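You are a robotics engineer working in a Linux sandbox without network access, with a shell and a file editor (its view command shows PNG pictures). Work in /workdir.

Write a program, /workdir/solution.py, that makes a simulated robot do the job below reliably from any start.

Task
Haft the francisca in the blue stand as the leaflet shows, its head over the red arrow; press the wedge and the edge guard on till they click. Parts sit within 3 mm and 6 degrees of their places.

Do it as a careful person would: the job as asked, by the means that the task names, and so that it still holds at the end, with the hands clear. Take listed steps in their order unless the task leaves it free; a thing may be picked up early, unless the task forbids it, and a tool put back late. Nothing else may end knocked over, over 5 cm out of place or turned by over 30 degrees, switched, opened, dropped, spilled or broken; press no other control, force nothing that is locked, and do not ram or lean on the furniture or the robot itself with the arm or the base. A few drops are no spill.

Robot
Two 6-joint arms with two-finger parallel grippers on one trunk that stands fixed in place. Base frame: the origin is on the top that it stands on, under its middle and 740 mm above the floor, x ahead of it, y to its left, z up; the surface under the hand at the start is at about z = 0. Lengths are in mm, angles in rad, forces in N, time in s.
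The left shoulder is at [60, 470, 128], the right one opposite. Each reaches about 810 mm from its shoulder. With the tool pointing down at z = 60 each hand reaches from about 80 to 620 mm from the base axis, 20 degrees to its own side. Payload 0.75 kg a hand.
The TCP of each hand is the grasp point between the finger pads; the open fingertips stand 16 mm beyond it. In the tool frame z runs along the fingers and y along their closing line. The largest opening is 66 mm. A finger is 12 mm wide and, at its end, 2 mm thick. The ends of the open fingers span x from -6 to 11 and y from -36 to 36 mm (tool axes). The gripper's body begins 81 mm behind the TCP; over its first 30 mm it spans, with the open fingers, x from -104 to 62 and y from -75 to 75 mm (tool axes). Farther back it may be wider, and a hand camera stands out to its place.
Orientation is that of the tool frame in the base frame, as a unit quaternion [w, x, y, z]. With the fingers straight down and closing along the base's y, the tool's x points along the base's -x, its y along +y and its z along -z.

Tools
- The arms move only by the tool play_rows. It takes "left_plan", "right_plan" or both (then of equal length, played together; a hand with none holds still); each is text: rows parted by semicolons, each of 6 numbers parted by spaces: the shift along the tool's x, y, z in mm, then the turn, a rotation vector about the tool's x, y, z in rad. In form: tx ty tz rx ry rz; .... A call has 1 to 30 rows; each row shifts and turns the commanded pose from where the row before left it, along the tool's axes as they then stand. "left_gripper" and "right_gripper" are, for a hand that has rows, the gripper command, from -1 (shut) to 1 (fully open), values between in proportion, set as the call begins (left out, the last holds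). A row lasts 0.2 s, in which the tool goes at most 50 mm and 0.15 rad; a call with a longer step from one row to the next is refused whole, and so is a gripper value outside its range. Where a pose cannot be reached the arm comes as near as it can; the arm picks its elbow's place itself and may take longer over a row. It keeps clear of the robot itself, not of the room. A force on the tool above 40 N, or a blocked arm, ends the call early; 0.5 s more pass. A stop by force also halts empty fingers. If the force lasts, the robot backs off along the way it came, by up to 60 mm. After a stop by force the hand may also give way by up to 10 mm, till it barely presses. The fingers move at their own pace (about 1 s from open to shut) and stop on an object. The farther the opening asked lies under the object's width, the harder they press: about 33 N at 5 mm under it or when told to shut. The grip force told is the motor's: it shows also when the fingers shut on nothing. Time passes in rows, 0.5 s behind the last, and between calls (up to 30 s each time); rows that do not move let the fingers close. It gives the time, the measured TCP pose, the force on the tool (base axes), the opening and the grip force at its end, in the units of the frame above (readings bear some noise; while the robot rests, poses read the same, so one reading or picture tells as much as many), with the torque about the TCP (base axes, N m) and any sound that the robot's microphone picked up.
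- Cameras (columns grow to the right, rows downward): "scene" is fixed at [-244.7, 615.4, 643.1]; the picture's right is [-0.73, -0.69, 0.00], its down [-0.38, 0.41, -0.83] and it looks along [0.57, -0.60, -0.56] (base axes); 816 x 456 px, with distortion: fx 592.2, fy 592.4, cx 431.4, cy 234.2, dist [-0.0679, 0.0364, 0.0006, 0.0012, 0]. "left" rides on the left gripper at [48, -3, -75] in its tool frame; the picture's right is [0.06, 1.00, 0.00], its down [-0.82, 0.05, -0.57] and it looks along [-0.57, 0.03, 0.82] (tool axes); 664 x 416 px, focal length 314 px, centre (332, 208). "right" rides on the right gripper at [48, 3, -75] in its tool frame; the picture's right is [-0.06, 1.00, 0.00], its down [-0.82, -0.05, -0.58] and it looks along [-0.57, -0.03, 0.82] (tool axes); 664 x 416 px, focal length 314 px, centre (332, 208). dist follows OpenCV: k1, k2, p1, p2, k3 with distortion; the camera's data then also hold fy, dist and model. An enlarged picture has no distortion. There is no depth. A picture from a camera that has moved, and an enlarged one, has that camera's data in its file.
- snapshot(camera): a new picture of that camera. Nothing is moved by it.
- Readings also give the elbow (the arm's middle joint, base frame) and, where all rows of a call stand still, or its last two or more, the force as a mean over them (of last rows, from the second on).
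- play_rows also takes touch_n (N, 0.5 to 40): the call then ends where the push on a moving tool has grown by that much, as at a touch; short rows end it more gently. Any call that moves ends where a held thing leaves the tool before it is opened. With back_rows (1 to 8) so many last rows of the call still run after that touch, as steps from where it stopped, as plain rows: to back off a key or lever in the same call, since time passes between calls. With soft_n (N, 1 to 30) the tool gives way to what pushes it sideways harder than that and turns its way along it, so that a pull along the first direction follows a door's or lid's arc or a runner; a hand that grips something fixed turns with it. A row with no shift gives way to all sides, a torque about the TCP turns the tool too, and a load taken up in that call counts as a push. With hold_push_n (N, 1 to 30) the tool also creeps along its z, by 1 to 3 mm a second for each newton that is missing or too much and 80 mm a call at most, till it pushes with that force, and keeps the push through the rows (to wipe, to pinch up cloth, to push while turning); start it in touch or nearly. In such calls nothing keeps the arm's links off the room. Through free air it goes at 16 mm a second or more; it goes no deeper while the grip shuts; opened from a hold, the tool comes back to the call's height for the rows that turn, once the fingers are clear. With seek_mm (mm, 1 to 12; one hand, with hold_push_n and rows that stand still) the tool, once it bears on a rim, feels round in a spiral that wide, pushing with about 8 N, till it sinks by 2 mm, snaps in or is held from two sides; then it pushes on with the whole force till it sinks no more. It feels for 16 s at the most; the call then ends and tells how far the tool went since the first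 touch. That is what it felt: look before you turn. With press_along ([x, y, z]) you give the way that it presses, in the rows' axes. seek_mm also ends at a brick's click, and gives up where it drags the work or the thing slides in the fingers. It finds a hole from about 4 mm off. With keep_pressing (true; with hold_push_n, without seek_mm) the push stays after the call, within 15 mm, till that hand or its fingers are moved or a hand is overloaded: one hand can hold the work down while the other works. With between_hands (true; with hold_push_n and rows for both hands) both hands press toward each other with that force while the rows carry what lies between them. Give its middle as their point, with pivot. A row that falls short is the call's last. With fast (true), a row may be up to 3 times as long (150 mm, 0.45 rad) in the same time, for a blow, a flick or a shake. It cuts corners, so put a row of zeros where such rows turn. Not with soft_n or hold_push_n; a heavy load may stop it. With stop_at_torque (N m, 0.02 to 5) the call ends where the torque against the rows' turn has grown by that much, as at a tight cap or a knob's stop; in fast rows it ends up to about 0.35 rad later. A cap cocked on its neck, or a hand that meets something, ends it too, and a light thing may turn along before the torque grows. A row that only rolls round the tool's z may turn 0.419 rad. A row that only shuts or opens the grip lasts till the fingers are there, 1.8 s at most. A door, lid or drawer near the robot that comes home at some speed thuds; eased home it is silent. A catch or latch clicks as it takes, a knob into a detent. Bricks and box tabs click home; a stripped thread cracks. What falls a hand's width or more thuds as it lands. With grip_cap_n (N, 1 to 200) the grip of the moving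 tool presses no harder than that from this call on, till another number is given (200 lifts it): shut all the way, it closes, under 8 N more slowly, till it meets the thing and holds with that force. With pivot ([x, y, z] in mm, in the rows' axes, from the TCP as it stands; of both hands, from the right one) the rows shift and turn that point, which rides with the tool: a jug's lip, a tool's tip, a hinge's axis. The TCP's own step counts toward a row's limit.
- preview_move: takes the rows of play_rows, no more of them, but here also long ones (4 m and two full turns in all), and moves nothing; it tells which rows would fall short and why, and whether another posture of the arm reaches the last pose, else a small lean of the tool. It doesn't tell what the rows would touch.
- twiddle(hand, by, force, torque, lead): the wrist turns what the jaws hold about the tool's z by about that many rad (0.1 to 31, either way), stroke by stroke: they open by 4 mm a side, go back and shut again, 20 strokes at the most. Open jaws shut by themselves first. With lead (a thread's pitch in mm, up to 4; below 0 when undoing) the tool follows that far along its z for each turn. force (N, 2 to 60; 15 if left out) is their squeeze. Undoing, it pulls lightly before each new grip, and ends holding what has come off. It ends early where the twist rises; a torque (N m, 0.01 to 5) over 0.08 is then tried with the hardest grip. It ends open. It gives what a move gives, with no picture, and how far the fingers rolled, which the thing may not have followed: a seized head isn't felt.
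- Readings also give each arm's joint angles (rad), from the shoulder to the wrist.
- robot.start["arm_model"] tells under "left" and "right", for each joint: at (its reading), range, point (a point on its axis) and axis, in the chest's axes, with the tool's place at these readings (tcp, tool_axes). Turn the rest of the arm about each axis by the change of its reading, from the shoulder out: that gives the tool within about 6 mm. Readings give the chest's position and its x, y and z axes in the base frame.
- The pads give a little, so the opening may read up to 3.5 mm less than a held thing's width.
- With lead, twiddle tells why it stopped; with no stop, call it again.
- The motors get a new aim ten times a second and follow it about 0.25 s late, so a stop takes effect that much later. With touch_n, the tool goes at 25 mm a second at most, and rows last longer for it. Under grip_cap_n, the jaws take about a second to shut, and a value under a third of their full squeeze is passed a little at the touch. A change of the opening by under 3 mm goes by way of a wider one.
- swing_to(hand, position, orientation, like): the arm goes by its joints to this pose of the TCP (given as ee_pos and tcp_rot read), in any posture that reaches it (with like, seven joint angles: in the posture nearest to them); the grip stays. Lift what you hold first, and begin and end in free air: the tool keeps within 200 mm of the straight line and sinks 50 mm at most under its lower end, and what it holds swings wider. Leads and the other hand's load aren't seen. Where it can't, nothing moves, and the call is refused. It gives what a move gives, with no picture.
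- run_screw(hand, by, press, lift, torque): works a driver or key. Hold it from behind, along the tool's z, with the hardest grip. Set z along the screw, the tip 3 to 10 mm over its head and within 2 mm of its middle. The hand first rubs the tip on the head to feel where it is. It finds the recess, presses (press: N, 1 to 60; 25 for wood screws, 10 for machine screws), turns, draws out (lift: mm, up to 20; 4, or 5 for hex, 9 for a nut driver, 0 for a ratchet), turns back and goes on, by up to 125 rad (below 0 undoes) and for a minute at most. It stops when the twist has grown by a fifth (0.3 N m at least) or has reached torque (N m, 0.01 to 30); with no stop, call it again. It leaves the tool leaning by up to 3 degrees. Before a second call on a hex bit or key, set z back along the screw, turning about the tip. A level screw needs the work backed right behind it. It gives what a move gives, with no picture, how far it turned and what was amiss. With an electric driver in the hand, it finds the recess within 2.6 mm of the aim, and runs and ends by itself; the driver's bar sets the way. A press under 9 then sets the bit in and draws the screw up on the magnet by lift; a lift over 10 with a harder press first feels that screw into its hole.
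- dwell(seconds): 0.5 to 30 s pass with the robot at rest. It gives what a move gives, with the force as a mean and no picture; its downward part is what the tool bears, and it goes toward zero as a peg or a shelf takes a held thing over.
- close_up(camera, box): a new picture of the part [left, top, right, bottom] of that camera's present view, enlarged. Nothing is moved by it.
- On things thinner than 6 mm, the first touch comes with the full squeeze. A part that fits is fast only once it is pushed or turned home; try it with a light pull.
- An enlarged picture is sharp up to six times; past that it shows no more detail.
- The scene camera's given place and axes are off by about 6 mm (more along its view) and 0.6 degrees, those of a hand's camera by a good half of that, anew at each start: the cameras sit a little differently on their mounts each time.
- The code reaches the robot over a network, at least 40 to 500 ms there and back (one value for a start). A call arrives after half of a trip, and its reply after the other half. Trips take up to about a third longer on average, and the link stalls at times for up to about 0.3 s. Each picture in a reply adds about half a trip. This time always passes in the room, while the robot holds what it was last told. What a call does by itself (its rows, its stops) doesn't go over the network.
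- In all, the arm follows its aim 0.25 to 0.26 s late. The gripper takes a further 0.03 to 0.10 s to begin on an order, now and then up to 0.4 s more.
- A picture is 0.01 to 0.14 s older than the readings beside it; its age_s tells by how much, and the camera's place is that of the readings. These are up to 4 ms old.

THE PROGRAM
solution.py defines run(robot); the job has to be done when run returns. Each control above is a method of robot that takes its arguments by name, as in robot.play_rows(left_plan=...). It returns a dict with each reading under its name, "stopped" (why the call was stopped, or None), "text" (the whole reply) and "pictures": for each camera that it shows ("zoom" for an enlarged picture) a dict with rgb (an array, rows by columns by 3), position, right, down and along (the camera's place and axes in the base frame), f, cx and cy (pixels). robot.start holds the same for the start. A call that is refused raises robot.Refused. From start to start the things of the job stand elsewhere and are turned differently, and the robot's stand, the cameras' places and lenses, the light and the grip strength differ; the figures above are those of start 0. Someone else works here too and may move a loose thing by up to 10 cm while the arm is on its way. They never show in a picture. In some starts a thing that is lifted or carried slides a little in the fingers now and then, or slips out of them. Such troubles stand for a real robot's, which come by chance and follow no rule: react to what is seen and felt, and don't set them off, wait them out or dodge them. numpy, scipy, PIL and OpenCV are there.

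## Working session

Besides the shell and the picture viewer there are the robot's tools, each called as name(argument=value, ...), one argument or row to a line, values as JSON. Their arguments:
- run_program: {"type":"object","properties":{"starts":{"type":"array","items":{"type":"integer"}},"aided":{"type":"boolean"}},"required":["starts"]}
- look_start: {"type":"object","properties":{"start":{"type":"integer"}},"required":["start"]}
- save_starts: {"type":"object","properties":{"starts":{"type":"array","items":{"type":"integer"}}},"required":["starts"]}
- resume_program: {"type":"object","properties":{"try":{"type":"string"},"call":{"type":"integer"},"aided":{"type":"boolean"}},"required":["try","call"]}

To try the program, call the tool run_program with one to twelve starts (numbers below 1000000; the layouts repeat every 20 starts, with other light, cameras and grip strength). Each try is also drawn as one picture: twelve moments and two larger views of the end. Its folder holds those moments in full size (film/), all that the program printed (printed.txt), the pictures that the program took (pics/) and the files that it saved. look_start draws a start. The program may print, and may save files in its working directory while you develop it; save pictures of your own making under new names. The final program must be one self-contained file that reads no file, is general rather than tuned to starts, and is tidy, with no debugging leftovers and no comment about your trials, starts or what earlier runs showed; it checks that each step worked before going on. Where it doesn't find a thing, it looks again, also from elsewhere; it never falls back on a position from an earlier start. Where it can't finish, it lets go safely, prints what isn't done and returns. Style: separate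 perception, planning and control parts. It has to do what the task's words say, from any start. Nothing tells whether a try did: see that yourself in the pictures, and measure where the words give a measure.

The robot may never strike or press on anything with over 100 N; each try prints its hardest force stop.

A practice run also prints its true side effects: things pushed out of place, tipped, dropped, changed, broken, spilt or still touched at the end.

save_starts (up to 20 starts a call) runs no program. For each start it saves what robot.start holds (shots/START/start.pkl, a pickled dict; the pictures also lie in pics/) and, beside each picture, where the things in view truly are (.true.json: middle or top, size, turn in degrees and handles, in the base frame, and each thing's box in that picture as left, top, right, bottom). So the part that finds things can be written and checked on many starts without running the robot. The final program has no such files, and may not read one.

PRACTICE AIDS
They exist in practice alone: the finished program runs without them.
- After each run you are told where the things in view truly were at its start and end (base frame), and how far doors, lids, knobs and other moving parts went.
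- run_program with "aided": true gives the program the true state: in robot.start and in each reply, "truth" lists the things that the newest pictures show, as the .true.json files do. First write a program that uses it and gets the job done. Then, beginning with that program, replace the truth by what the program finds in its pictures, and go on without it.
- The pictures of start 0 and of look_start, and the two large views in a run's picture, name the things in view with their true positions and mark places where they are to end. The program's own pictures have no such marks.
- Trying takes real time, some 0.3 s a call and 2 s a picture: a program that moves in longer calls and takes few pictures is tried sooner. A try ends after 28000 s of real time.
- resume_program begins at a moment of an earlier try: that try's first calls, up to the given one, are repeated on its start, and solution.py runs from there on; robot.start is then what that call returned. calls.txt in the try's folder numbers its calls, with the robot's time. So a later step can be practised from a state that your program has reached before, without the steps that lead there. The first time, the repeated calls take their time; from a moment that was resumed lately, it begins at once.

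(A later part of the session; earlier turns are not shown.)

```bash
cd /workdir/dev; wc -l src/*.py; cat src/h_grasp.py
```

```text
   172 src/a_geom.py
    73 src/b_mesh.py
   184 src/c_models.py
   318 src/d_fit.py
   141 src/d_paint.py
   251 src/e_world.py
    88 src/f_eyes.py
   484 src/f_find.py
   158 src/g_plan.py
   345 src/h_grasp.py
    69 src/i_search.py
   159 src/k_control.py
   111 src/l_survey.py
   411 src/m_handle.py
    84 src/n_job.py
  3048 total


LEAST_ROOM, RIM = 2.0, 4.5


def pinches(kind):
    """Where the pads may hold a part: point, closing direction, width, how deep in the jaws, cost."""
    if kind == "head":
        # The tapered blade hangs from the pads' edge nearest the eye, which should be over its centre of mass.
        return ([((x, 0, z), Y, 19.9 - 0.124 * x, deep, ((x - 51) / 6) ** 2 + (z - 28) / 12 + (6 - deep) / 10)
                 for x in (45, 52, 57) for z in (28, 33) for deep in (0, 3, 6)]
                + [(NECK[:3, 3], NECK[:3, 2], 26, deep, 0.5 - deep / 3) for deep in (-4, -2, 0)])
    if kind == "wedge":
        return ([((x, 0, 38), Y, 6.3, -3, 2.0 + abs(x) / 4) for x in (-4, 0, 4)]
                + [((0, y, 36), X, 20, deep, 1.0 - deep / 8) for y in (-4, 0, 4) for deep in (-5, 0)])
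    if kind == "guard":
        return ([((x, 0, z), Y, 14.8, 0, abs(x) / 15 + z / 10) for x in (-20, 0, 20) for z in (0, 5)]
                + [((x, y, 0), Z, 27.6, 0, 2.0 + abs(x) / 15) for x in (-20, 0, 20) for y in (-4, 4)])
    a, b = MESHES[kind].high[:2] if kind != "haft" else (15, 10.9)
    spots = {"haft": [(z, deep, abs(z - 150) / 40 + cost) for z in (90, 120, 150, 180, 228)
                      for deep, cost in ((8, 0), (2, 0.6), (-3, 3))],
             "ring": [(s * z, deep, cost) for z, deep, cost in ((4.3, 1, 0), (4.5, 0, 0.8), (5.8, 0, 2.5)) for s in (1, -1)],
             "collar": [(z, deep, abs(z) / 12 + (2 - deep) / 2) for z in (-9, -3, 3, 9) for deep in (2, -1)],
             "grip": [(z, deep, abs(z) / 30 + (5 - deep) / 5) for z in (-36, -18, 0, 18, 36) for deep in (5, 0)]}[kind]
    rolling = {"haft": 8.0, "ring": 0.0}.get(kind, 3.0)
    return [((0, 0, z), rot_z(turn)[:, 0], 2 * np.hypot(a * np.cos(turn), b * np.sin(turn)), deep,
             cost + rolling * np.sin(2 * turn) ** 6 + 0.8 * np.sin(2 * turn) ** 2 + 0.2 * np.cos(turn) ** 2)
            for turn in np.arange(12) * 15 * DEG for z, deep, cost in spots]


def corner_pinches(kind):
    """Pinches that get a tube out of a corner: by its rim, with one finger inside, or by its two ends."""
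    a, b, h = MESHES[kind].high - [1.5, 1.5, 0]
    rims = [((a * x, b * y, z), unit([b * x, a * y, 0]), RIM, 0, 6.0)
            for x, y, _ in rot_z(np.arange(12) * 30 * DEG)[:, :, 0] for z in (h - 2, 2 - h)]
    return rims * (kind in TUBES) + [((0, 0, 0), Z, 2 * h, 1 - b, 5.0)] * (kind in ("ring", "collar"))


def approaches(kind, point, closing, width, deep):
    """The tool poses, all round the closing line and either way up, in which the hand can make a pinch."""
    quarter = np.array([0, 12, 24, 34, 45, 55, 68, 80] + [37] * (kind == "ring"))
    angles = np.unique(np.r_[quarter, 180 - quarter, 180 + quarter, 360 - quarter, 90, 270] % 360) * DEG
    x = Z if abs(closing[2]) < 0.9 else unit(X - closing[0] * closing)
    tools = np.vstack([pose(point, np.c_[x, y, cross(x, y)] @ rot_y(angles)) for y in (closing, -closing)])
    tools, outline = tools @ pose(deep * Z - PAD), PART_POINTS[kind]
    if kind == "head":
        outline = np.vstack([MESHES[kind].v, np.linspace((96, 0, 69.8), (116.5, 0, 80.2), 8)])
    if width == RIM:
        fits = tools[:, 2, 2] * np.sign(point[2]) < -0.9
    else:
        fits = hand_clearance(tools, width + 7, SOLIDS[kind]) > 1.5
    return tools[fits & (clearance(apply(inv(tools), outline), [FINGER_RAIL, *GRIPPER_SOLIDS]) > 2)]


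@functools.cache
def grasps(kind):
    """Tool poses in a part's frame at which it can be held, with their widths and costs."""
    found = [(tool, width, cost) for point, closing, width, deep, cost in pinches(kind) + corner_pinches(kind)
             for tool in approaches(kind, point, closing, width, deep)]
    tools, widths, costs = map(np.array, zip(*found))
    if kind == "head":
        costs = costs + 6 * np.maximum(tools[:, 2, 2] + 0.7, 0)     # a level hand's camera sees little of it
    return tools, widths, costs


def crowding(room):
    """The cost of working with this much room."""
    return np.where(room < LEAST_ROOM, np.inf, np.maximum(18 - room, 0) / 6 + np.maximum(6 - room, 0) * 1.5)


def awkwardness(q):
    """The cost of a posture that is near a joint's limit or nearly stretched."""
    room = joint_room(q)
    return np.where(room < 0, np.inf, np.maximum(0.25 - room, 0) * 4 + np.maximum(0.8 - q[..., 2], 0) * 6)


def screen(side, tools, opening, solids):
    """The cost of each tool pose taken by itself."""
    cost = awkwardness(inverse(side, tools))
    able = np.isfinite(cost)
    if able.any():
        cost[able] += crowding(hand_clearance(tools[able], opening[able], solids, True))
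    return cost


def way_room(side, corners, opening, solids):
    """The least room on the tool's straight ways from corner to corner, and their cost."""
    q = inverse(side, np.vstack([line(a, b, 12) for a, b in zip(corners, corners[1:])]))
    room = arm_clearance(side, q, opening, solids, fine=True).min() if smooth(q) else -FAR
    return room, awkwardness(q).max() + crowding(room)


class Carry:
    """A hand, its grasp of a part (as turned by one of its symmetries) and the goal: a spot, or else its seat."""

    def __init__(self, part, spot, side=None, symmetry=None, grasp=None, width=0.0):
        self.part, self.spot, self.side, self.symmetry, self.grasp, self.width = part, spot, side, symmetry, grasp, width
        self.opening, self.back, self.cost = OPEN, 0.0, np.inf
        self.lean, self.floor, self.headway = pose(), -np.inf, 30.0

    @property
    def gates(self):
        return self.part.gates if self.spot is None else []

    @property
    def hover(self):
        return self.gates[0] + self.headway if self.gates else 40.0

    @property
    def out(self):
        """The direction from which the part comes to its goal."""
        return self.goal(1)[:3, 3] - self.goal(0)[:3, 3]

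    def goal(self, short):
        """The part's pose this far short of its goal."""
        return self.part.seat(short) if self.spot is None else shifted(self.spot, short * Z)

    def tool(self, short):
        if self.gates and short < self.gates[-1] - 15:
            return self.goal(max(short, self.floor)) @ self.lean @ self.grasp
        return self.goal(short) @ self.grasp

    def mouth(self, t):
        """Points of the part's leading end, for a pose of it."""
        return apply(t, [(x, 0, self.part.mesh.low[2]) for x in ((-40, 40) if self.part.kind == "guard" else (0,))])

    def miss(self):
        """How far the part is short of its goal, how far its leading end is off the way there, and its turn."""
        goal, out = self.goal(0), self.out
        shifts = self.mouth(self.part.t) - self.mouth(goal)
        return shifts.mean(0) @ out, np.linalg.norm(cross(shifts, out), axis=1).max(), distance(goal, self.part.t)[1]

    def threaded(self):
        """Whether the part is so far on or in the haft that it stays there, and is better taken anew than drawn back."""
        short, off, _ = self.miss()
        depth, play = (12, 5) if self.part.kind == "wedge" else (18, 10)
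        return self.part.kind not in ("haft", "guard") and self.spot is None and short < self.gates[-1] - depth and off < play

    def pick_corners(self, start):
        tool = start @ self.grasp
        return [tool @ pose(-self.back * Z), tool, shifted(tool, (self.back + 20) * Z)]

    def place_corners(self, short=0.0):
        return [self.tool(self.hover), self.tool(max(min(self.gates, default=0) - 16, short)), self.tool(short),
                self.tool(short) @ pose(-self.back * Z)]

    def pick_room(self, start, solids):
        """The room and cost of the pick, which should begin well clear of the part itself."""
        corners = self.pick_corners(start)
        room, cost = way_room(self.side, corners, self.opening, solids)
        return room, cost + max(13 - hand_clearance(corners[0], self.opening, self.part.solids(start)), 0) / 2

    def place_room(self, solids, short=0.0):
        return way_room(self.side, self.place_corners(short), self.width + 10, solids)

    def choose_approach(self, start, solids):
        """Settles how wide the hand opens and from how far it comes. Returns the cost of the whole carry."""
        found = [(np.inf, 0.0, OPEN)]
        for self.back, cost in ((50.0, 0.0), (28.0, 1.0)):
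            cost += self.place_room(solids)[1] if min(found)[0] > 3 else np.inf
            for self.opening, extra in ((self.width + 22, 0.0), (self.width + 11, 0.7)) if cost < np.inf else ():
                found.append((cost + extra + self.pick_room(start, solids)[1], self.back, self.opening))
        cost, self.back, self.opening = min(found)
        return cost

    def find_room(self, solids):
        """Tells whether the hand has room at the seat. To that end a ring may lean, and a tube slide the last bit."""
        kind = self.part.kind
        for self.floor, self.headway in itertools.product((-np.inf, 5.0, 10.0)[:3 if kind in TUBES else 1], (30.0, 18.0)):
            found = []
            for angle in (0, 2, -2, 4, -4) if kind == "ring" else (0,):
                self.lean = pose(rot=exp_rot(self.grasp[:3, 1] * angle * DEG))
                room = self.place_room(solids, 8.0 * (kind == "wedge"))[0]
                found.append((min(room, 12) - abs(angle) / 2, room, self.lean))
            _, room, self.lean = max(found, key=first)
            if room >= 1:
                return True
        return False


def distrust(part, side, start, tools):
    """The cost of coming at a part, or of holding it, much as in a carry that has failed."""
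    def alike(a, b, mm):
        turn_alike = (a[..., :3, :3] * b[:3, :3]).sum((-2, -1)) > 2.85
        return turn_alike * (np.linalg.norm(a[..., :3, 3] - b[:3, 3], axis=-1) < mm)
    return sum(1.3 * alike(start @ tools, t @ grasp, 35) + 0.6 * alike(tools, grasp, 4)
               for hand, t, grasp in part.failed_picks if hand == side)


def plan_carry(part, start, spot, solids, limit=np.inf):
    """The best hand and grasp that pick a part up at start and take it to a spot or its seat, or None."""
    (tools, widths, costs), options, blank = grasps(part.kind), [], Carry(part, spot)
    for side in HANDS:
        picks = costs + awkwardness(inverse(side, start @ tools)) + distrust(part, side, start, tools)
        able = np.nonzero((picks < limit) & ((start @ tools)[:, 2, 2] < -0.1))[0]
        picks[able] += screen(side, start @ tools[able], widths[able] + 10, solids)
        able = able[picks[able] < limit]
        for symmetry in SYMMETRIES[part.kind]:
            holds = symmetry @ tools[able]
            cost = picks[able] + screen(side, blank.goal(0) @ holds, widths[able] + 10, solids)
            cost += awkwardness(inverse(side, blank.goal(blank.hover) @ holds))
            options += [(c, side, symmetry, i) for c, i in zip(cost, able) if c < limit]
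    best = None
    for rough, side, symmetry, i in sorted(options, key=first)[:60]:
        if best and rough > best.cost + 0.5:
            break
        carry = Carry(part, spot, side, symmetry, symmetry @ tools[i], widths[i])
        carry.cost = costs[i] + distrust(part, side, start, tools[i]) + carry.choose_approach(start @ symmetry, solids)
        if carry.cost < (best.cost if best else limit):
            best = carry
    return best


class Planner:
    """Chooses the next thing to carry: a part to its seat, or one that is awkward or in the way to a better spot."""

    EASY = 5.5
    STAGES = {"haft": [LYING], "ring": [UPRIGHT], "grip": [UPRIGHT, LYING], "collar": [UPRIGHT],
              "head": [LYING, LYING.T], "wedge": [LYING], "guard": [UPRIGHT, ON_END]}

    def __init__(self, world):
        self.world = world

    def later(self, part):
        return self.world.parts[self.world.parts.index(part) + 1:]

    def solids_at_turn(self, part, but=None):
        """The solids as they will stand when a part's turn has come."""
        earlier = self.world.parts[:self.world.parts.index(part)]
        return (self.world.fixed_solids() + [s for p in earlier for s in p.solids(p.t if p.fitted else p.seat())]
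                + [s for p in self.later(part) if p is not but for s in p.solids()])

    def direct(self, part, start=None, but=None, limit=np.inf):
        return plan_carry(part, part.t if start is None else start, None, self.solids_at_turn(part, but), limit)

    def blockers(self, part):
        """The later parts that lie on a part or on its way into its seat."""
        poses = [*shifted(part.t, np.outer(np.arange(8, 70, 8), Z)), *line(part.seat(part.gates[0] + 30), part.seat())]
        points = apply(np.array(poses), PART_POINTS[part.kind]).reshape(-1, 3)
        return [other for other in self.later(part) if other.kind not in PLACES and clearance(points, other.solids()) < 3]

    def spots(self, part, solids):
        """Some free spots of the table within easy reach, those near the part first."""
        world, grid = self.world, spread(40, 560, -440, 440, 25, 27, 45)
        room = distances(grid, solids, 110.0)
        reach = np.min([np.abs(np.linalg.norm(grid - SHOULDER[side], axis=1) - 400) for side in HANDS], 0)
        merit = np.minimum(room, 60 + part.mesh.radius) - np.maximum(reach - 50, 0) / 2 - np.linalg.norm(grid - part.t[:3, 3], axis=1) / 30
        able = (room > 30) & (world.ground(grid) == 0) & (np.linalg.norm(grid - world.stand.t[:3, 3], axis=1) > 140)
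        found = []
        for spot in grid[able][np.argsort(-merit[able])]:
            if len(found) < 8 and all(np.linalg.norm(spot - other) > 80 for other in found):
                found.append(spot * [1, 1, 0])
        return found

    def set_downs(self, part, rests):
        """Poses in which a part can be set down on the table."""
        yaws = np.array([0, 90, 45, 135, 180, 270, 225, 315])[:8 if part.kind in PLACES else 4] * DEG
        solids = [solid for solid in self.world.solids([part]) if solid is not TABLE]
        for spot, rest, yaw in itertools.product(self.spots(part, solids), rests, yaws):
            rot = rot_z(yaw) @ rest
            t = grounded(pose(spot - rot @ part.mesh.middle, rot), part.mesh)
            points = apply(t, PART_POINTS[part.kind])
            if clearance(points, solids) > 10 and points[:, 0].min() > -20:
                yield t

    def staging(self, part, rests, limit):
        """The carry to a spot from which the part is easiest to fit, if both moves cost less than limit."""
        best, solids = None, self.world.solids([part])
        for count, spot in enumerate(self.set_downs(part, rests[part.kind])):
            carry = plan_carry(part, part.t, spot, solids, limit)
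            onward = carry and self.direct(part, spot, limit=limit)
            if onward:
                best, limit = carry, max(carry.cost, onward.cost)
            if best and limit < self.EASY - 2.5 + count / 8:
                break
        return best

    def find_spot(self, carry):
        """Gives a carry a spot that suits the grasp as it is: in a steady pose, or else as the part is held."""
        part, solids = carry.part, self.world.solids([carry.part])
        steady = sorted((rest @ symmetry[:3, :3] for rest in RESTS[part.kind] for symmetry in SYMMETRIES[part.kind]),
                        key=lambda rest: -rest[2] @ part.t[2, :3])
        for rests, drop in ((steady, 0), (steady, 6), ([part.t[:3, :3]], 0), (steady, 14), ([part.t[:3, :3]], 14)):
            for spot in self.set_downs(part, rests):
                carry.spot = shifted(spot, drop * Z)
                if carry.place_room(solids)[0] > 5:
                    return True
        return False

    def choose_ring(self, part):
        """Gives the first of the rings' seats to the ring that is easier to fit there."""
        for other in self.later(part):
            if other.kind == part.kind:
                costs = [self.direct(part, t, other) for t in (part.t, other.t)]
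                if costs[1] and (not costs[0] or costs[1].cost < costs[0].cost - 0.5):
                    part.trade_places(other)

    def next_carry(self, part):
        """The carry that brings a part nearer to its seat, or None."""
        direct, blockers = self.direct(part), self.blockers(part)
        cost = direct.cost if direct else np.inf
        if cost < self.EASY and not blockers:
            return direct
        near = [other for other in self.later(part) if other.kind not in PLACES and other not in blockers
                and min(clearance(t[None, :3, 3], other.solids(), 200.0) for t in (part.t, part.seat())) < 160]
        blockers += [other for other in near if self.direct(part, but=other, limit=cost - 1.5)]
        moves = [(other, self.STAGES, np.inf) for other in blockers] + [(part, self.STAGES, cost - 1)]
        moves += [(other, RESTS, np.inf) for other in blockers + [part] + near if direct is None]
        for other, rests, limit in moves:
            carry = other.moves < (2 if direct or other in near else 4) and self.staging(other, rests, limit)
            if carry:
                return carry
        return direct


def camera_tools(arm, target, ranges, pitches, headings):
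    """Tool poses from which a hand's camera has the target a little above the finger tips' line."""
    rots = tool_rot(*np.array(list(itertools.product(headings, pitches))).T)
    sight = arm.mount.t[:3, :3] @ unit([0, -0.2, 1])
    return np.vstack([pose(target - rots @ (arm.mount.t[:3, 3] + r * sight), rots) for r in ranges])


def viewpoints(arm, sights, solids, across=None, along=None, rise=0.0, ranges=(190, 240, 300)):
    """Tool poses for looking at some points, best first: clear, across or along a line, and from high enough."""
    target, side = np.mean(sights, 0), arm.side
    tools = camera_tools(arm, target, ranges, np.arange(35, 101, 13) * DEG, np.arange(-180, 180, 15) * DEG)
    q = inverse(side, tools)
    tools, q = tools[joint_room(q) > 0.05], q[joint_room(q) > 0.05]
    if not len(q):
        return []
    room = arm_clearance(side, q, OPEN, solids)
    tools, q, room = tools[room > 18], q[room > 18], room[room > 18]
    if not len(q):
        return []
    eyes = (tools @ arm.mount.t)[:, :3, 3]
    rays = np.array(sights)[None] - eyes[:, None]
    between = eyes[:, None, None] + rays[:, :, None] * np.linspace(0.2, 0.85, 14)[:, None]
    spans = np.linalg.norm(target - eyes, axis=1)
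    cost = 4 * (clearance(between, [solid for solid in solids if solid is not UNSEEN_THINGS]) < 3).mean(1)
    cost += (FAR - room) / 12 + spans / 300 + awkwardness(q) + 0.1 * np.abs(q - arm.posture).sum(1)
    cost += 6 * np.maximum(rise - (eyes - target)[:, 2] / spans, 0) * (rise > 0)
    for direction, weight in ((across, 3), (along, -4)):
        if direction is not None:
            cost += weight * ((target - eyes) @ unit(direction) / spans) ** 2
    return list(tools[np.argsort(cost)])
```

```bash
cd /workdir/dev; cat src/k_control.py
```

```text
# ======================================================================================
# Control
# ======================================================================================

class Trouble(Exception):
    """A step did not work."""


class Joints:
    """How far each soft joint's aim has to lie from the angle that is wanted of it."""

    SAG = np.array([0, 0.62, 0.6, 0.8, 0.36, 0]) * DEG / 300
    LOAD = np.array([0, 0.51, 0.5, 1.6, 1.3, 0]) * DEG / 300
    FRICTION = np.array([0.3, 0.12, 0.17, 0.12, 0.12, 0.31]) * DEG
    WEIGHT = {"head": 1.0, "haft": 0.25}

    def __init__(self, state):
        self.state, self.bias, self.drag, self.lead = state, np.zeros(6), np.zeros(6), np.zeros(6)

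    def aim(self, q, lead):
        """The aim for angles q, with lead (-1 to 1) the way in which each joint is to overcome its friction."""
        side, held = self.state.side, self.state.held
        _, fore, tool = arm_frames(side, q)
        slopes = jacobian(side, q)
        elbow, wrist = (slopes[2] + cross(slopes[3:].T, point - tool[:3, 3])[:, 2]
                        for point in (fore[:3, 3], tool[:3, 3] - HAND_LENGTH * tool[:3, 2]))
        lever = np.r_[0, 0.6 * wrist[1:3] + 0.4 * slopes[2, 1:3] + [0.35 * elbow[1], 0], slopes[2, 3:]]
        sag = self.SAG * lever + self.LOAD * slopes[2] * (self.WEIGHT.get(held.kind, 0) if held else 0)
        return q + sag + self.bias + lead * np.maximum(self.FRICTION + 0.5 * np.abs(sag) + self.drag, 0)

    def aims(self, path):
        keep = np.exp(-np.abs(path[-1] - self.state.q).max() / 0.5)
        self.bias, self.drag, at, aims = self.bias * keep, self.drag * keep, self.state.q, []
        for q in path:
            moves = (np.abs(q - at) > 0.08 * DEG) | ((q - at) * self.lead > 0)
            self.lead, at = np.where(moves, np.sign(q - at), 0), np.where(moves, q, at)
            aims.append(self.aim(at, self.lead))
        return aims

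    def learn(self, wanted):
        short = np.abs(self.lead) * np.clip(wanted - self.state.q, -DEG, DEG)
        self.bias += 0.5 * short
        self.drag += 0.3 * short * self.lead


class Arm:
    """Drives one arm so that its tool truly gets where it is sent."""

    def __init__(self, robot, world, side):
        self.robot, self.world, self.side, self.state = robot, world, side, world.arms[side]
        self.joints = Joints(self.state)
        self.aim, self.aim_known = self.joints.aim(self.state.q, 0), False

    def note(self, reply):
        self.world.update(reply)
        self.world.sounds += re.findall(r"[a-z]+", str(reply.get("heard") or ""))
        return reply

    def anchor(self):
        """Tells the robot the commanded pose outright, which a stop leaves known only roughly."""
        if not self.aim_known:
            t, q = forward(self.side, self.aim), self.aim
            x, y, z, w = Rotation.from_matrix(t[:3, :3]).as_quat()
            with contextlib.suppress(self.robot.Refused):
                self.note(self.robot.swing_to(hand=self.side, position=t[:3, 3].tolist(), orientation=[w, x, y, z],
                                              like=[*q[:2].tolist(), 0.0, *q[2:].tolist()]))
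                self.aim_known = True

    def send(self, aim, **orders):
        """Plays rows that end at this aim of the joints. Returns why they were cut short, if they were."""
        reply = self.note(self.robot.play_rows(**{"%s_%s" % (self.side, name): order for name, order in orders.items()}))
        stop = reply["stopped"] or "out of reach" * ("out of reach" in reply["text"])
        self.aim = self.joints.aim(self.state.q, 0) if stop else aim
        self.aim_known &= not stop
        return stop

    def play(self, aims, speed):
        """Sends joint aims as rows of at most this length."""
        dense = np.vstack([joint_line(a, b, 0.01)[1:] for a, b in zip([self.aim, *aims], aims)])
        tools = forward(self.side, np.vstack([self.aim, dense]))
        shifts = np.linalg.norm(np.diff(tools[:, :3, 3], axis=0), axis=1)
        turns = Rotation.from_matrix(np.swapaxes(tools[:-1, :3, :3], 1, 2) @ tools[1:, :3, :3]).magnitude()
        way = np.cumsum(np.maximum(shifts / speed, turns / min(0.11, speed / 250)))
        marks = np.unique(np.r_[np.searchsorted(way, np.arange(1, way[-1])), len(way) - 1])
        marks = np.r_[marks, marks[-1], marks[-1]]
        for k in range(0, len(marks), 30):
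            q = np.vstack([self.aim, dense[marks[k:k + 30]]])
            t = forward(self.side, q)
            rows = ";".join(" ".join("%.5f" % v for v in gap(a, b)) for a, b in zip(t, t[1:]))
            stop = self.send(q[-1], plan=rows)
            if stop:
                raise Trouble("the %s arm was stopped: %s" % (self.side, stop))
            if self.state.held and self.state.width < SHUT:
                raise Trouble("the %s has slipped out of the fingers" % self.state.held.kind)

    def follow(self, tools, speed, free=True):
        """Takes the tool through true poses. In free air the joints' ways are learnt from where it ends."""
        path = self.state.calibration.joints(np.asarray(tools))
        self.play(self.joints.aims(path), speed)
        if free:
            self.joints.learn(path[-1])

    def go(self, t, speed=15.0, free=True):
        """Moves the tool straight to t."""
        self.follow(line(self.state.t, t)[1:], speed, free)

    def settle(self, t, mm=1.0, tries=3):
        """Corrects the tool's pose till it is this near to t."""
        for _ in range(tries):
            shift, turn = distance(self.state.t, t)
            if shift > mm or turn > mm * DEG:
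                self.go(t, 8.0)

    def relax(self):
        """Leaves the arm where it is, pressing on nothing."""
        self.joints.lead = np.zeros(6)
        self.play([self.joints.aim(self.state.q, 0)], 8.0)

    def grip(self, opening):
        """Sets the opening, anew where a stop has halted the fingers."""
        for _ in range(3):
            if not self.send(self.aim, plan="0 0 0 0 0 0", gripper=float(np.clip(2 * opening / OPEN - 1, -1, 1))):
                break

    def obstacles(self):
        """What the arm must keep clear of. Space where unseen things may lie does not count while the arm is in it."""
        state, world = self.state, self.world
        entered = [solid for solid in world.unknown if arm_clearance(self.side, state.posture[None], state.width, [solid]) < 0]
        return [solid for solid in world.solids([state.held]) if solid not in entered] + world.arms[OTHER[self.side]].solids()

    def route(self, t):
        state, held = self.state, self.state.held
        load = apply(held.node.t, PART_POINTS[held.kind]) if held else None
        return Router(self.side, state.width, self.obstacles(), load).route(state.posture, inverse(self.side, t))

    def travel(self, *goals):
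        """Takes the tool to the first of the goals to which there is a clear way."""
        q = next((q for q in map(self.route, goals) if q is not None), None)
        if q is None:
            raise Trouble("the %s arm finds no clear way" % self.side)
        self.anchor()
        self.follow(forward(self.side, q[1:]), 22.0 if self.state.held else 36.0)

    def park(self, place=PARKS[0]):
        if distance(self.state.t, park_tool(self.side, *place))[0] > 60:
            self.travel(park_tool(self.side, *place))
        if self.state.width < OPEN - 5 and not self.state.held:
            self.grip(OPEN)


def make_room(arms, side):
    """Gets the other arm out of this one's way, if need be by parking this one first."""
    try:
        arms[OTHER[side]].park()
    except Trouble:
        arms[side].park()
        arms[OTHER[side]].park()
```

```bash
cd /workdir/dev; cat src/m_handle.py src/n_job.py
```

```text
class Handler:
    """Does one carry: picks the part up, takes it to its goal, lets go and checks the outcome."""

    LAG, THIN_BITE = 7.0, 3.0

    def __init__(self, world, eyes, arms, planner, carry):
        self.world, self.eyes, self.arms, self.planner, self.carry = world, eyes, arms, planner, carry
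        self.part, self.side, self.arm = carry.part, carry.side, arms[carry.side]
        self.pinch, self.watched, self.likeness, self.heard = carry.grasp, False, np.inf, len(world.sounds)
        self.picks, self.first_width = [(carry.side, carry.part.t @ carry.symmetry, carry.grasp)], carry.width
        self.twist_unsure = self.part.kind == "haft" and bool(self.part.failed_picks)

    def run(self):
        make_room(self.arms, self.side)
        if self.pick():
            if self.carry.spot is None:
                self.fit()
            else:
                self.set_down()

    def solids(self):
        return self.world.solids([self.part])

    def lose(self, why):
        self.part.put(self.part.t)
        self.part.known = self.part.examined = False
        raise Trouble("the %s %s" % (self.part.kind, why))

    # Picking up

    def sight(self, view):
        """Measures the part where it lies in a view of the hand's own camera."""
        part, hand, bodies = self.part, self.arm.state.node, self.world.bodies()
        before, guesses = hand.t, nudges(part)
        fit = self.eyes.measure([view], [part], [part.node])
        if likeness(fit, part, bodies) < LEAST_LIKENESS[part.kind] + (0.2 if part.failed_picks else 0.08):
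            hand.t = before
            self.eyes.locate_hand(self.side, view)
            before = hand.t
            best_guess([view], part, guesses, bodies)
            fit = self.eyes.measure([view], [part], [part.node])
        if likeness(fit, part, bodies) < LEAST_LIKENESS[part.kind] or fit.support(part) < 0.35:
            hand.t = before
            part.put(guesses[0])
            self.lose("is not where it was thought to be")
        self.eyes.learn(fit)

    def examine(self):
        """Looks at a tube's oval or the wedge's taper, since only these tell how such a part is turned."""
        part = self.part
        end = max(apply(part.t, np.outer((part.mesh.high[2], part.mesh.low[2]), Z)), key=lambda point: point[2])
        axis = part.t[:3, 0 if part.kind == "wedge" else 2]
        tools = viewpoints(self.arm.state, [end], self.world.solids(), along=axis, ranges=(150, 190, 240))
        self.arm.travel(*tools[:6])
        view = self.eyes.zoom(self.side, apply(part.t, part.mesh.v), 25)
        upright = abs(part.t[2, 2]) > np.cos(DEG)
        part.put(part.t, mm=[3, 3, 0.5 if upright else 2], deg=[0.5, 0.5, 12] if upright else 8)
        best_guess([view], part, lookalikes(part), self.world.bodies())
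        self.sight(view)
        part.put(part.t, mm=[2, 2, 0.5 if upright else 2], deg=[0.5, 0.5, 0.8] if upright else 1.5)
        part.examined = True

    def pick(self):
        """Takes the part and lifts it. Returns False where a close look calls for another plan."""
        part, arm, carry = self.part, self.arm, self.carry
        part.relabel(carry.symmetry)
        start, solids = part.t, self.planner.solids_at_turn(part) if carry.spot is None else self.solids()

        def as_planned():
            return (distance(start, part.t)[1] < 20 * DEG
                    and carry.pick_room(part.t, solids)[1] < carry.pick_room(start, solids)[1] + 4)

        arm.grip(carry.opening)
        if part.kind in (*TUBES, "wedge") and not part.examined:
            self.examine()
            if not as_planned():
                return False
        arm.travel(carry.pick_corners(part.t)[0])
        self.sight(self.eyes.view(self.side))
        if not as_planned():
            return False
        if distance(arm.state.t, carry.pick_corners(part.t)[0])[0] > 6:
            arm.go(carry.pick_corners(part.t)[0])
        arm.go(part.t @ carry.grasp @ pose(-22 * Z))
        self.sight(self.eyes.view(self.side))
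        if part.kind == "wedge" and abs(part.t[2, 1]) > 0.9:
            self.pinch = inv(part.t) @ shifted(part.t @ self.pinch, -self.THIN_BITE * Z)
        self.take()
        arm.go(shifted(arm.state.t, (carry.back + 20) * Z), 5.0 if part.kind in PLACES else 10.0, free=False)
        self.check_hold([self.eyes.view(self.side)])
        return True

    def take(self):
        """Closes the fingers on the part, most of the way before they are so low that an edge could catch them."""
        part, arm, carry = self.part, self.arm, self.carry
        tool, part.examined = part.t @ self.pinch, False
        arm.go(tool @ pose(-8 * Z), 10.0)
        if arm.state.width > carry.width + 15:
            arm.grip(carry.width + 10)
        arm.go(tool, 6.0)
        arm.settle(tool, 1.2, 2)
        arm.grip(0)
        if part.kind == "haft" and abs(arm.state.width + 1.5 - HAFT_THICKNESS) < 2 < carry.width - HAFT_THICKNESS:
            self.follow_roll()
        blocked = part.kind == "ring" and distance(arm.state.t, tool)[0] > 4
        if blocked or not max(carry.width - 5, SHUT) < arm.state.width < carry.width + (2 if part.kind in TUBES else 5):
            self.lose("is not between the fingers as it should be")
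        arm.state.hold(part)
        carry.grasp, carry.floor, self.first_width = inv(part.node.t), -np.inf, arm.state.width

    def follow_roll(self):
        """Takes the haft to have rolled till the pads hold its flat sides, whichever way round suits its goal better."""
        part, carry, tool, found = self.part, self.carry, self.arm.state.t, []
        for closing in (tool[:3, 1], -tool[:3, 1]):
            t = pose(part.t[:3, 3], turn_onto(part.t[:3, 1], closing) @ part.t[:3, :3])
            carry.grasp, carry.width = inv(t) @ tool, HAFT_THICKNESS
            found.append((carry.place_room(self.solids())[0], t))
        part.put(max(found, key=first)[1])
        self.pinch = inv(part.t) @ tool

    def check_hold(self, views):
        """Finds how the part lies in the fingers, looking farther afield unless it shows as well as before."""
        part, others, single = self.part, self.world.bodies(), len(views) == 1
        score = likeness(Fit(views, [part], [part.node], (5, 2.5, 1.2), others), part, others)
        if score < (0.7 if single else self.likeness - 0.06):
            score = best_guess(views, part, slips(part, self.arm.state.t), others, favour=0.15 if single else 0.03)
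        self.likeness, self.carry.grasp = np.inf if single else score, inv(part.node.t)
        if score < 0.35:
            raise Trouble("the %s cannot be made out in the fingers" % part.kind)

    # Setting down

    def set_down(self):
        """Puts the part on the carry's spot, or on another one if the grasp does not suit that."""
        part, arm, carry = self.part, self.arm, self.carry
        for _ in range(3):
            suits = carry.spot is not None and carry.place_room(self.solids())[0] > LEAST_ROOM
            if not suits and not self.planner.find_spot(carry):
                raise Trouble("there is no spot for the " + part.kind)
            if distance(arm.state.t, carry.tool(carry.hover))[0] < 12:
                break
            arm.travel(carry.tool(carry.hover))
            self.check_hold([self.eyes.view(self.side)])
        arm.go(carry.tool(8), 10.0)
        self.press(4.0, -1, -15)
        self.release()
        part.put(grounded(carry.spot, part.mesh), mm=[3, 3, 1], deg=[0.5, 0.5, 3])
        part.moves += 1
        if np.abs(part.t[2, :3]).max() < np.cos(2 * DEG):
            self.lose("was put down aslant")
        self.sight(self.eyes.view(self.side))

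    def press(self, lag, start, end):
        """Goes on in short steps, toward the goal and past it, till the part lags this far behind, strays or clicks.

        A hard push bends the soft arm aside, which is made up for as it shows.
        """
        bend = np.zeros(6)
        for short in np.arange(start, end, -4.0):
            self.arm.follow([step(self.carry.tool(short), -bend)], 3.0, free=False)
            reached, off, _ = self.carry.miss()
            if reached - short > lag or off > 8 or self.clicked():
                return
            if self.part.kind in CLICKING and self.carry.spot is None:
                bend += 0.7 * gap(self.carry.tool(reached), self.arm.state.t)

    def clicked(self):
        sounds = [sound for sound in self.world.sounds[self.heard:] if sound in ("snap", "pop")]
        return self.part.kind in CLICKING and sounds[-1:] == ["snap"]

    def release(self):
        with contextlib.suppress(Trouble):
            self.arm.relax()
        self.arm.state.let_go()
        self.back_off(max(self.arm.state.width, self.carry.width - 1) + 11)

    def back_off(self, opening):
        self.arm.grip(opening)
        self.arm.go(self.arm.state.t @ pose(-self.carry.back * Z), 12.0)

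    # Fitting

    def watch(self, shorts, across=None):
        """Brings the other hand's camera to where it sees these stations of the part's way in from another side."""
        other = self.arms[OTHER[self.side]]
        with contextlib.suppress(Trouble):
            other.travel(*watch_tools(other.state, self.carry, shorts, self.solids(), across)[:6])
            self.watched = True
            self.eyes.locate_hand(other.side, self.eyes.view(other.side))

    def views(self, points):
        """The hand's own view, and enlarged ones of these points from the watching hand and the scene camera."""
        cameras = [OTHER[self.side]] * self.watched + ["scene"]
        return [self.eyes.view(self.side)] + [self.eyes.zoom(camera, points, 30) for camera in cameras]

    def measure(self, gate):
        """Measures the part in the fingers against the things that it goes on."""
        part, carry, bases = self.part, self.carry, self.world.fitted_parts()
        points = np.vstack([carry.mouth(carry.goal(gate + d)) for d in (-20, 30)])
        views, nodes = self.views(points), [body.node for body in [part] + bases]
        if part.kind in OVALS and (self.twist_unsure or self.first_width - self.arm.state.width > 1.2):
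            part.doubt_twist(15)
        elif part.kind in TUBES:
            part.doubt_twist(3.5)
        self.eyes.measure(views, bases, [])
        self.check_hold(views[:2])
        fit = self.eyes.measure(views, [part] + bases, nodes)
        blind = blind_line(fit, views, part, bases + self.world.fixtures, points.mean(0), carry.out)
        if blind is not None and self.watched:
            views[1:] = [view.freeze(Node(view.t, 1.5, 0.3)) for view in views[1:]]
            self.watch(carry.gates, blind)
            views.append(self.eyes.zoom(OTHER[self.side], points, 30))
            self.eyes.measure(views, bases, [])
            fit = self.eyes.measure(views, [part] + bases, nodes)
        self.eyes.learn(fit)
        if part.kind == "guard" and spine_evidence(part, views[1:2]) < -0.5:
            part.relabel(HALF_TURNS[2])
        carry.grasp = inv(part.node.t)
        self.check_room()

    def check_room(self):
        if not self.carry.find_room(self.solids()):
            raise Trouble("the %s does not lie in the fingers as it should" % self.part.kind)

    def align(self, gate):
        """Holds the part just before an opening, and corrects it till it is seen to be in line."""
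        carry = self.carry
        for _ in range(4):
            tool = carry.tool(gate + 14)
            self.arm.go(tool, 8.0)
            self.measure(gate)
            shift, turn = distance(tool, carry.tool(gate + 14))
            if shift < 3 and turn < 3 * DEG:
                break
        for count, short in enumerate((9, 5, 12, 8, 4, 10, 6, 3)):
            _, off, turn = carry.miss()
            if off < 1.0 + 0.2 * count and turn < (2 + 0.3 * count) * DEG:
                return
            self.arm.go(carry.tool(gate + short), 5.0)
        raise Trouble("the %s cannot be brought in line" % self.part.kind)

    def advance(self, end, speed):
        """Moves the part along its way in, and tells whether it got to the end."""
        carry = self.carry
        for _ in range(10):
            short = max(carry.miss()[0] - 40, end)
            self.arm.go(carry.tool(short), speed, free=False)
            if carry.miss()[0] - short > self.LAG and not self.work_loose(max(carry.miss()[0] - self.LAG - 4, end)):
                return False
            if short == end and carry.miss()[0] - end <= self.LAG:
                return True
        return False

    def suppose_roll(self, angle):
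        """Takes an oval to have rolled by this angle between the pads."""
        node = self.part.node
        node.t = node.prior = node.t @ pose(rot=rot_z(angle))
        self.carry.grasp = inv(node.t)

    def work_loose(self, short):
        """Circles a part that has caught under a light push, an oval also twisted either way, till it gets there."""
        part, carry = self.part, self.carry
        circle = turn_onto(Z, carry.out) @ rot_z(np.arange(17) * np.pi / 4) @ X * np.r_[np.linspace(1.5, 4, 16), 0][:, None]
        for twist in (0, 6, -12, 6) if part.kind in OVALS else (0,):
            self.suppose_roll(twist * DEG)
            self.arm.follow(shifted(carry.tool(short), circle), 1.5, free=False)
            if carry.miss()[0] - short <= self.LAG:
                return True
        self.twist_unsure = True
        return False

    def head_slides_on(self, gate):
        """Watches the head go over the haft's tip, since it swivels in the fingers too easily for a catch to be felt."""
        for depth in (12, 27):
            self.measure(gate)
            short, off, turn = self.carry.miss()
            if short > gate - depth + self.LAG or off > 6 or turn > 8 * DEG:
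                return False
            if depth < 27 and not self.advance(gate - 27, 4.0):
                return False
        return True

    def enter(self):
        """Threads the part through its openings, and tells whether it got to just short of its seat."""
        for gate in self.carry.gates:
            if gate != self.carry.gates[0] and not self.advance(gate + 22, 12.0):
                return False
            for _ in range(3):
                self.align(gate)
                if self.advance(max(gate - 12, 10), 4.0) and (self.part.kind != "head" or self.head_slides_on(gate)):
                    break
            else:
                return False
        return self.part.kind in CLICKING or self.advance(7, 12.0)

    def withdraw(self):
        short, off, _ = self.carry.miss()
        if short < self.carry.hover - 10 and off < 15:
            self.arm.go(shifted(self.arm.state.t, (self.carry.hover - short) * self.carry.out), 8.0, free=False)

    def press_home(self, effort):
        """Presses the part onto its seat, and tells whether it got there."""
        if self.part.kind in CLICKING:
            self.press(16 + 8 * (effort + bool(self.part.failed_picks)), -1, -45)
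            return self.clicked()
        self.press(4 + 4 * effort, -1, -25)
        return True

    def straighten(self):
        """Swings the head to where it belongs, by the guard that is fast on it."""
        head = self.part.base
        if self.part.kind == "guard" and abs(head.twist()) > 1.5 * DEG:
            head.node.t = head.node.prior = head.node.t @ pose(rot=rot_z(-head.twist()))
            self.arm.go(self.carry.tool(0), 4.0, free=False)

    def inspect(self):
        """Measures the part on its base, and tells whether it is there at all."""
        part, bodies = self.part, [self.part] + self.world.fitted_parts()
        views = self.views(apply(part.seat(), part.mesh.v[part.mesh.v[:, 2] < 100]))
        if part.kind == "haft":
            views.append(self.eyes.zoom("scene", apply(part.seat(), np.outer((HAFT_SHOULDER, HAFT_TIP + part.gates[0]), Z))))
        part.mount()
        self.eyes.measure(views, bodies[1:], [])
        best_guess(views, part, misfits(part), bodies, favour=0.12 if part.kind == "haft" else 0.05)
        if part.kind == "guard":
            part.base.node.t = part.base.node.t @ part.node.prior @ inv(part.home)
            part.mount()
        fit = self.eyes.measure(views, bodies, [body.node for body in bodies])
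        scores = likenesses(fit, part, bodies) or [0.0]
        if max(np.mean(scores), max(scores) - 0.25) > LEAST_LIKENESS[part.kind]:
            self.eyes.learn(fit)
            return True
        part.mount()
        return self.clicked()

    def sits(self, leeway):
        part, short = self.part, self.carry.miss()[0]
        if part.kind in CLICKING:
            return self.clicked() and (part.kind == "wedge" or abs(part.base.twist()) < (2.5 + leeway) * DEG)
        return abs(short) < 2 + leeway / 2 and abs(part.twist()) < ((4 if part.kind in TUBES else 2.5) + leeway) * DEG

    def verify(self):
        """Checks that the part sits as it should, and takes it again to set it right if it does not."""
        part, carry, roll = self.part, self.carry, 0.0
        for count in range(4):
            if not self.inspect():
                self.lose("is not to be seen in its place")
            if self.sits(count):
                return part.accept()
            if count == 3 or part.kind == "wedge":
                break
            if count and part.kind in OVALS:
                roll = np.clip(roll + 0.8 * part.twist(), -8 * DEG, 8 * DEG)
            self.arm.travel(part.t @ self.pinch @ pose(-carry.back * Z))
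            self.take()
            self.suppose_roll(roll)
            if not self.clicked():
                self.arm.go(carry.tool(max(carry.miss()[0], 0) + 4), 4.0, free=False)
                self.advance(5, 6.0)
                self.press_home(count + 1)
            self.straighten()
            self.release()
        part.fitted = self.clicked()
        raise Trouble("the %s does not go home" % part.kind)

    def fit(self):
        self.check_room()
        self.withdraw()
        self.arm.travel(self.carry.tool(self.carry.hover))
        self.watch(self.carry.gates)
        for effort in range(3):
            if self.enter() and self.press_home(effort) or self.carry.threaded():
                self.straighten()
                self.release()
                return self.verify()
        raise Trouble("the %s catches on its way in" % self.part.kind)

    # After trouble

    def recover(self):
        """Leaves the hand empty and clear, with the part put down, fitted after all, or noted as missing."""
        part, arm, carry = self.part, self.arm, self.carry
        part.failed_picks += self.picks
        self.picks = []
        if arm.state.held:
            arm.grip(0)
        if arm.state.held and arm.state.width >= SHUT and not self.clicked() and not carry.threaded():
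            if carry.spot is None:
                self.withdraw()
            make_room(self.arms, self.side)
            self.set_down()
        elif arm.state.held:
            self.release()
            part.known = False
        elif distance(arm.state.t, part.t @ self.pinch)[0] < carry.back - 10:
            self.back_off(carry.opening)
        if not part.known and carry.spot is None and carry.miss()[1] < 15:
            self.watch([0.0], self.arms[OTHER[self.side]].state.t[:3, 2] if self.watched else None)
            self.verify()

    def abandon(self):
        """As a last resort, lowers the part straight down till it rests on something and lets go."""
        part, carry = self.part, self.carry
        if self.arm.state.held:
            carry.spot = grounded(part.t, part.mesh)
            with contextlib.suppress(Trouble):
                self.press(4.0, carry.miss()[0], -15)
            self.release()
            part.known = False


# ======================================================================================
# The job
# ======================================================================================

class Job:
    """Takes the parts in the leaflet's order, till all are fitted or the troubles are too many."""

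    MOST_CARRIES, MOST_TROUBLES, MOST_REPEATS = 40, 20, 5

    def __init__(self, robot):
        reading = robot.dwell(seconds=1.0)
        pictures = {side: robot.snapshot(camera=side)["pictures"][side] for side in HANDS}
        self.world = world = World(reading, {**pictures, "scene": robot.start["pictures"]["scene"]})
        self.eyes, self.arms = Eyes(robot, world), {side: Arm(robot, world, side) for side in HANDS}
        self.survey, self.planner = Survey(world, self.eyes, self.arms), Planner(world)
        self.prepared, self.troubles = False, collections.Counter()
        for side in HANDS:
            self.eyes.find_mount(side, self.eyes.view(side, pictures[side]))

    def pending(self):
        return [part for part in self.world.parts if not part.fitted]

    def attempt(self, action):
        """Does a step, and tells whether it worked. Whatever goes wrong, the robot must still be made safe."""
        try:
            action()
        except Exception as trouble:
            print("Trouble:", trouble)
            self.troubles[str(trouble)] += 1
            return False
        return True

    def next_carry(self):
        """At first the moves that clear the way for any part, then those for the part whose turn it is."""
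        for part in [] if self.prepared else self.pending():
            self.planner.choose_ring(part)
            carry = self.planner.next_carry(part)
            if carry and carry.spot is not None:
                return carry
        self.prepared, part = True, self.pending()[0]
        self.planner.choose_ring(part)
        for self.world.keep_outs in (WIDE_KEEP_OUTS, TIGHT_KEEP_OUTS):
            carry = self.planner.next_carry(part)
            if carry:
                return carry
        part.known = False
        raise Trouble("no hand can take the %s from where it lies" % part.kind)

    def advance(self):
        """Finds what is missing and does one carry, which ends with empty hands."""
        if not self.survey.calibrated:
            self.survey.explore()
        for part in self.pending():
            if not part.known:
                self.survey.find_again(part)
        carry = self.next_carry()
        self.survey.remember(carry.part)
        handler = Handler(self.world, self.eyes, self.arms, self.planner, carry)
        for action in (handler.run, handler.recover, handler.recover, handler.abandon):
            if self.attempt(action):
                break

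    def assemble(self):
        for _ in range(self.MOST_CARRIES):
            counts = self.troubles.values()
            if not self.pending() or sum(counts) >= self.MOST_TROUBLES or max(counts, default=0) >= self.MOST_REPEATS:
                break
            self.attempt(self.advance)

    def finish(self):
        """Takes the hands away and tells what is left to do."""
        for side in HANDS:
            self.attempt(functools.partial(make_room, self.arms, side))
        left = [part.kind for part in self.world.parts
                if not part.fitted or part.kind in ("haft", "head") and abs(part.twist()) > 6 * DEG]
        print("Not done: " + ", ".join(left) if left else "The francisca is hafted.")


def run(robot):
    job = Job(robot)
    job.assemble()
    job.finish()
```

```bash
cd /workdir/dev; ls /workdir/runs | tail -20; grep -n -B25 -A12 "row 1 steps" /workdir/runs/057_start264/dev.txt | cut -c1-220 | head -80; cat t81.py
```

```text
055_start253
055_start257
055_start258
055_start259
056_start257
056_start261
056_start262
056_start271
056_start274
056_start275
056_start276
056_start279
057_start260
057_start263
057_start264
057_start267
057_start270
057_start275
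057_start278
057_start299
143-    ~~~~~~~~~~~~^^
144-  File "/workdir/dev/src/m_handle.py", line 56, in examine
145-    self.arm.travel(*tools[:6])
146-    ~~~~~~~~~~~~~~~^^^^^^^^^^^^
147-  File "/workdir/dev/full.py", line 74, in tv
148-    if not hit: return travel(a,*goals)
149-                       ~~~~~~^^^^^^^^^^
150-  File "/workdir/dev/full.py", line 10, in g
151-    r=f(self,*a,**k)
152-  File "/workdir/dev/src/k_control.py", line 136, in travel
153-    self.follow(forward(self.side, q[1:]), 22.0 if self.state.held else 36.0)
154-    ~~~~~~~~~~~^^^^^^^^^^^^^^^^^^^^^^^^^^^^^^^^^^^^^^^^^^^^^^^^^^^^^^^^^^^^^^
155-  File "/workdir/dev/src/k_control.py", line 95, in follow
156-    self.play(self.joints.aims(path), speed)
157-    ~~~~~~~~~^^^^^^^^^^^^^^^^^^^^^^^^^^^^^^^
158-  File "/workdir/dev/src/k_control.py", line 84, in play
159-    reply = self.note(self.robot.play_rows(**{self.side + "_plan": rows}))
160-                      ~~~~~~~~~~~~~~~~~~~~^^^^^^^^^^^^^^^^^^^^^^^^^^^^^^^
161-  File "/workdir/dev/dv.py", line 24, in f
162-    r=getattr(s.r,n)(**k); s.n+=1; s.put(n,k,r); return r
165-           ~~~~~~~~~~~~^^
168:Refused: row 1 steps farther than a row can; nothing moved
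169-
170-STATE 8 call 184
171-CARRY grip right cost 1.5 spot None w 30 open 52 back 50 grasp [ 4.   1.1 34. ] call 184 t 446.6
172-  travel right [408. -18. 180.] err 1.4 call 187
173-   fit 25 grip [0.77] E[ 0.5  1.2 -0.2] y1 t0/0 L 1.02 arm 0.5/0.0
174-  travel right [436. -28. 101.] err 2.7 call 189
175-   fit 26 grip [0.89] E[ 0.4  1.8 -0.3] y1 t0/0 L 1.13 arm 0.8/0.3
176-   fit 27 grip [0.86] E[0.2 1.2 0.1] y0 t0/0 L 1.07 arm 0.2/0.1
177-  take [ 0.3 -0.7  0.5  0.3 -0.   0.1] width 28.8
178-   hold 28 1.06 [-0.6 -1.4 -0.4  0.1  0.1 -1. ] 28.8 E[-0.6  1.3 -0.1] y-1 t1/0
179-  travel right [267.  22. 380.] err 3.2 call 200
180-  travel left [304. 107. 281.] err 4.3 call 201
from dv import *
L=readlog(f'/workdir/runs/{sys.argv[1]}/log.pkl')
for i in range(int(sys.argv[2]),int(sys.argv[3])+1):
    n,k,d=L[i]; s='left' if any('left' in str(x) for x in list(k)+[k.get('hand',''),k.get('camera','')]) else 'right'
    print(i,n,{a:(b if not isinstance(b,str) else b.count(';')+1) for a,b in k.items() if a not in('orientation','like','position')},d.get('stopped'),*[np.round(d[s+x],2) for x in('_ee_pos','_force','_joint angles','_gripper_width') if s+x in d]); 
    if len(sys.argv)>4: print(d['text'][:600])
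```

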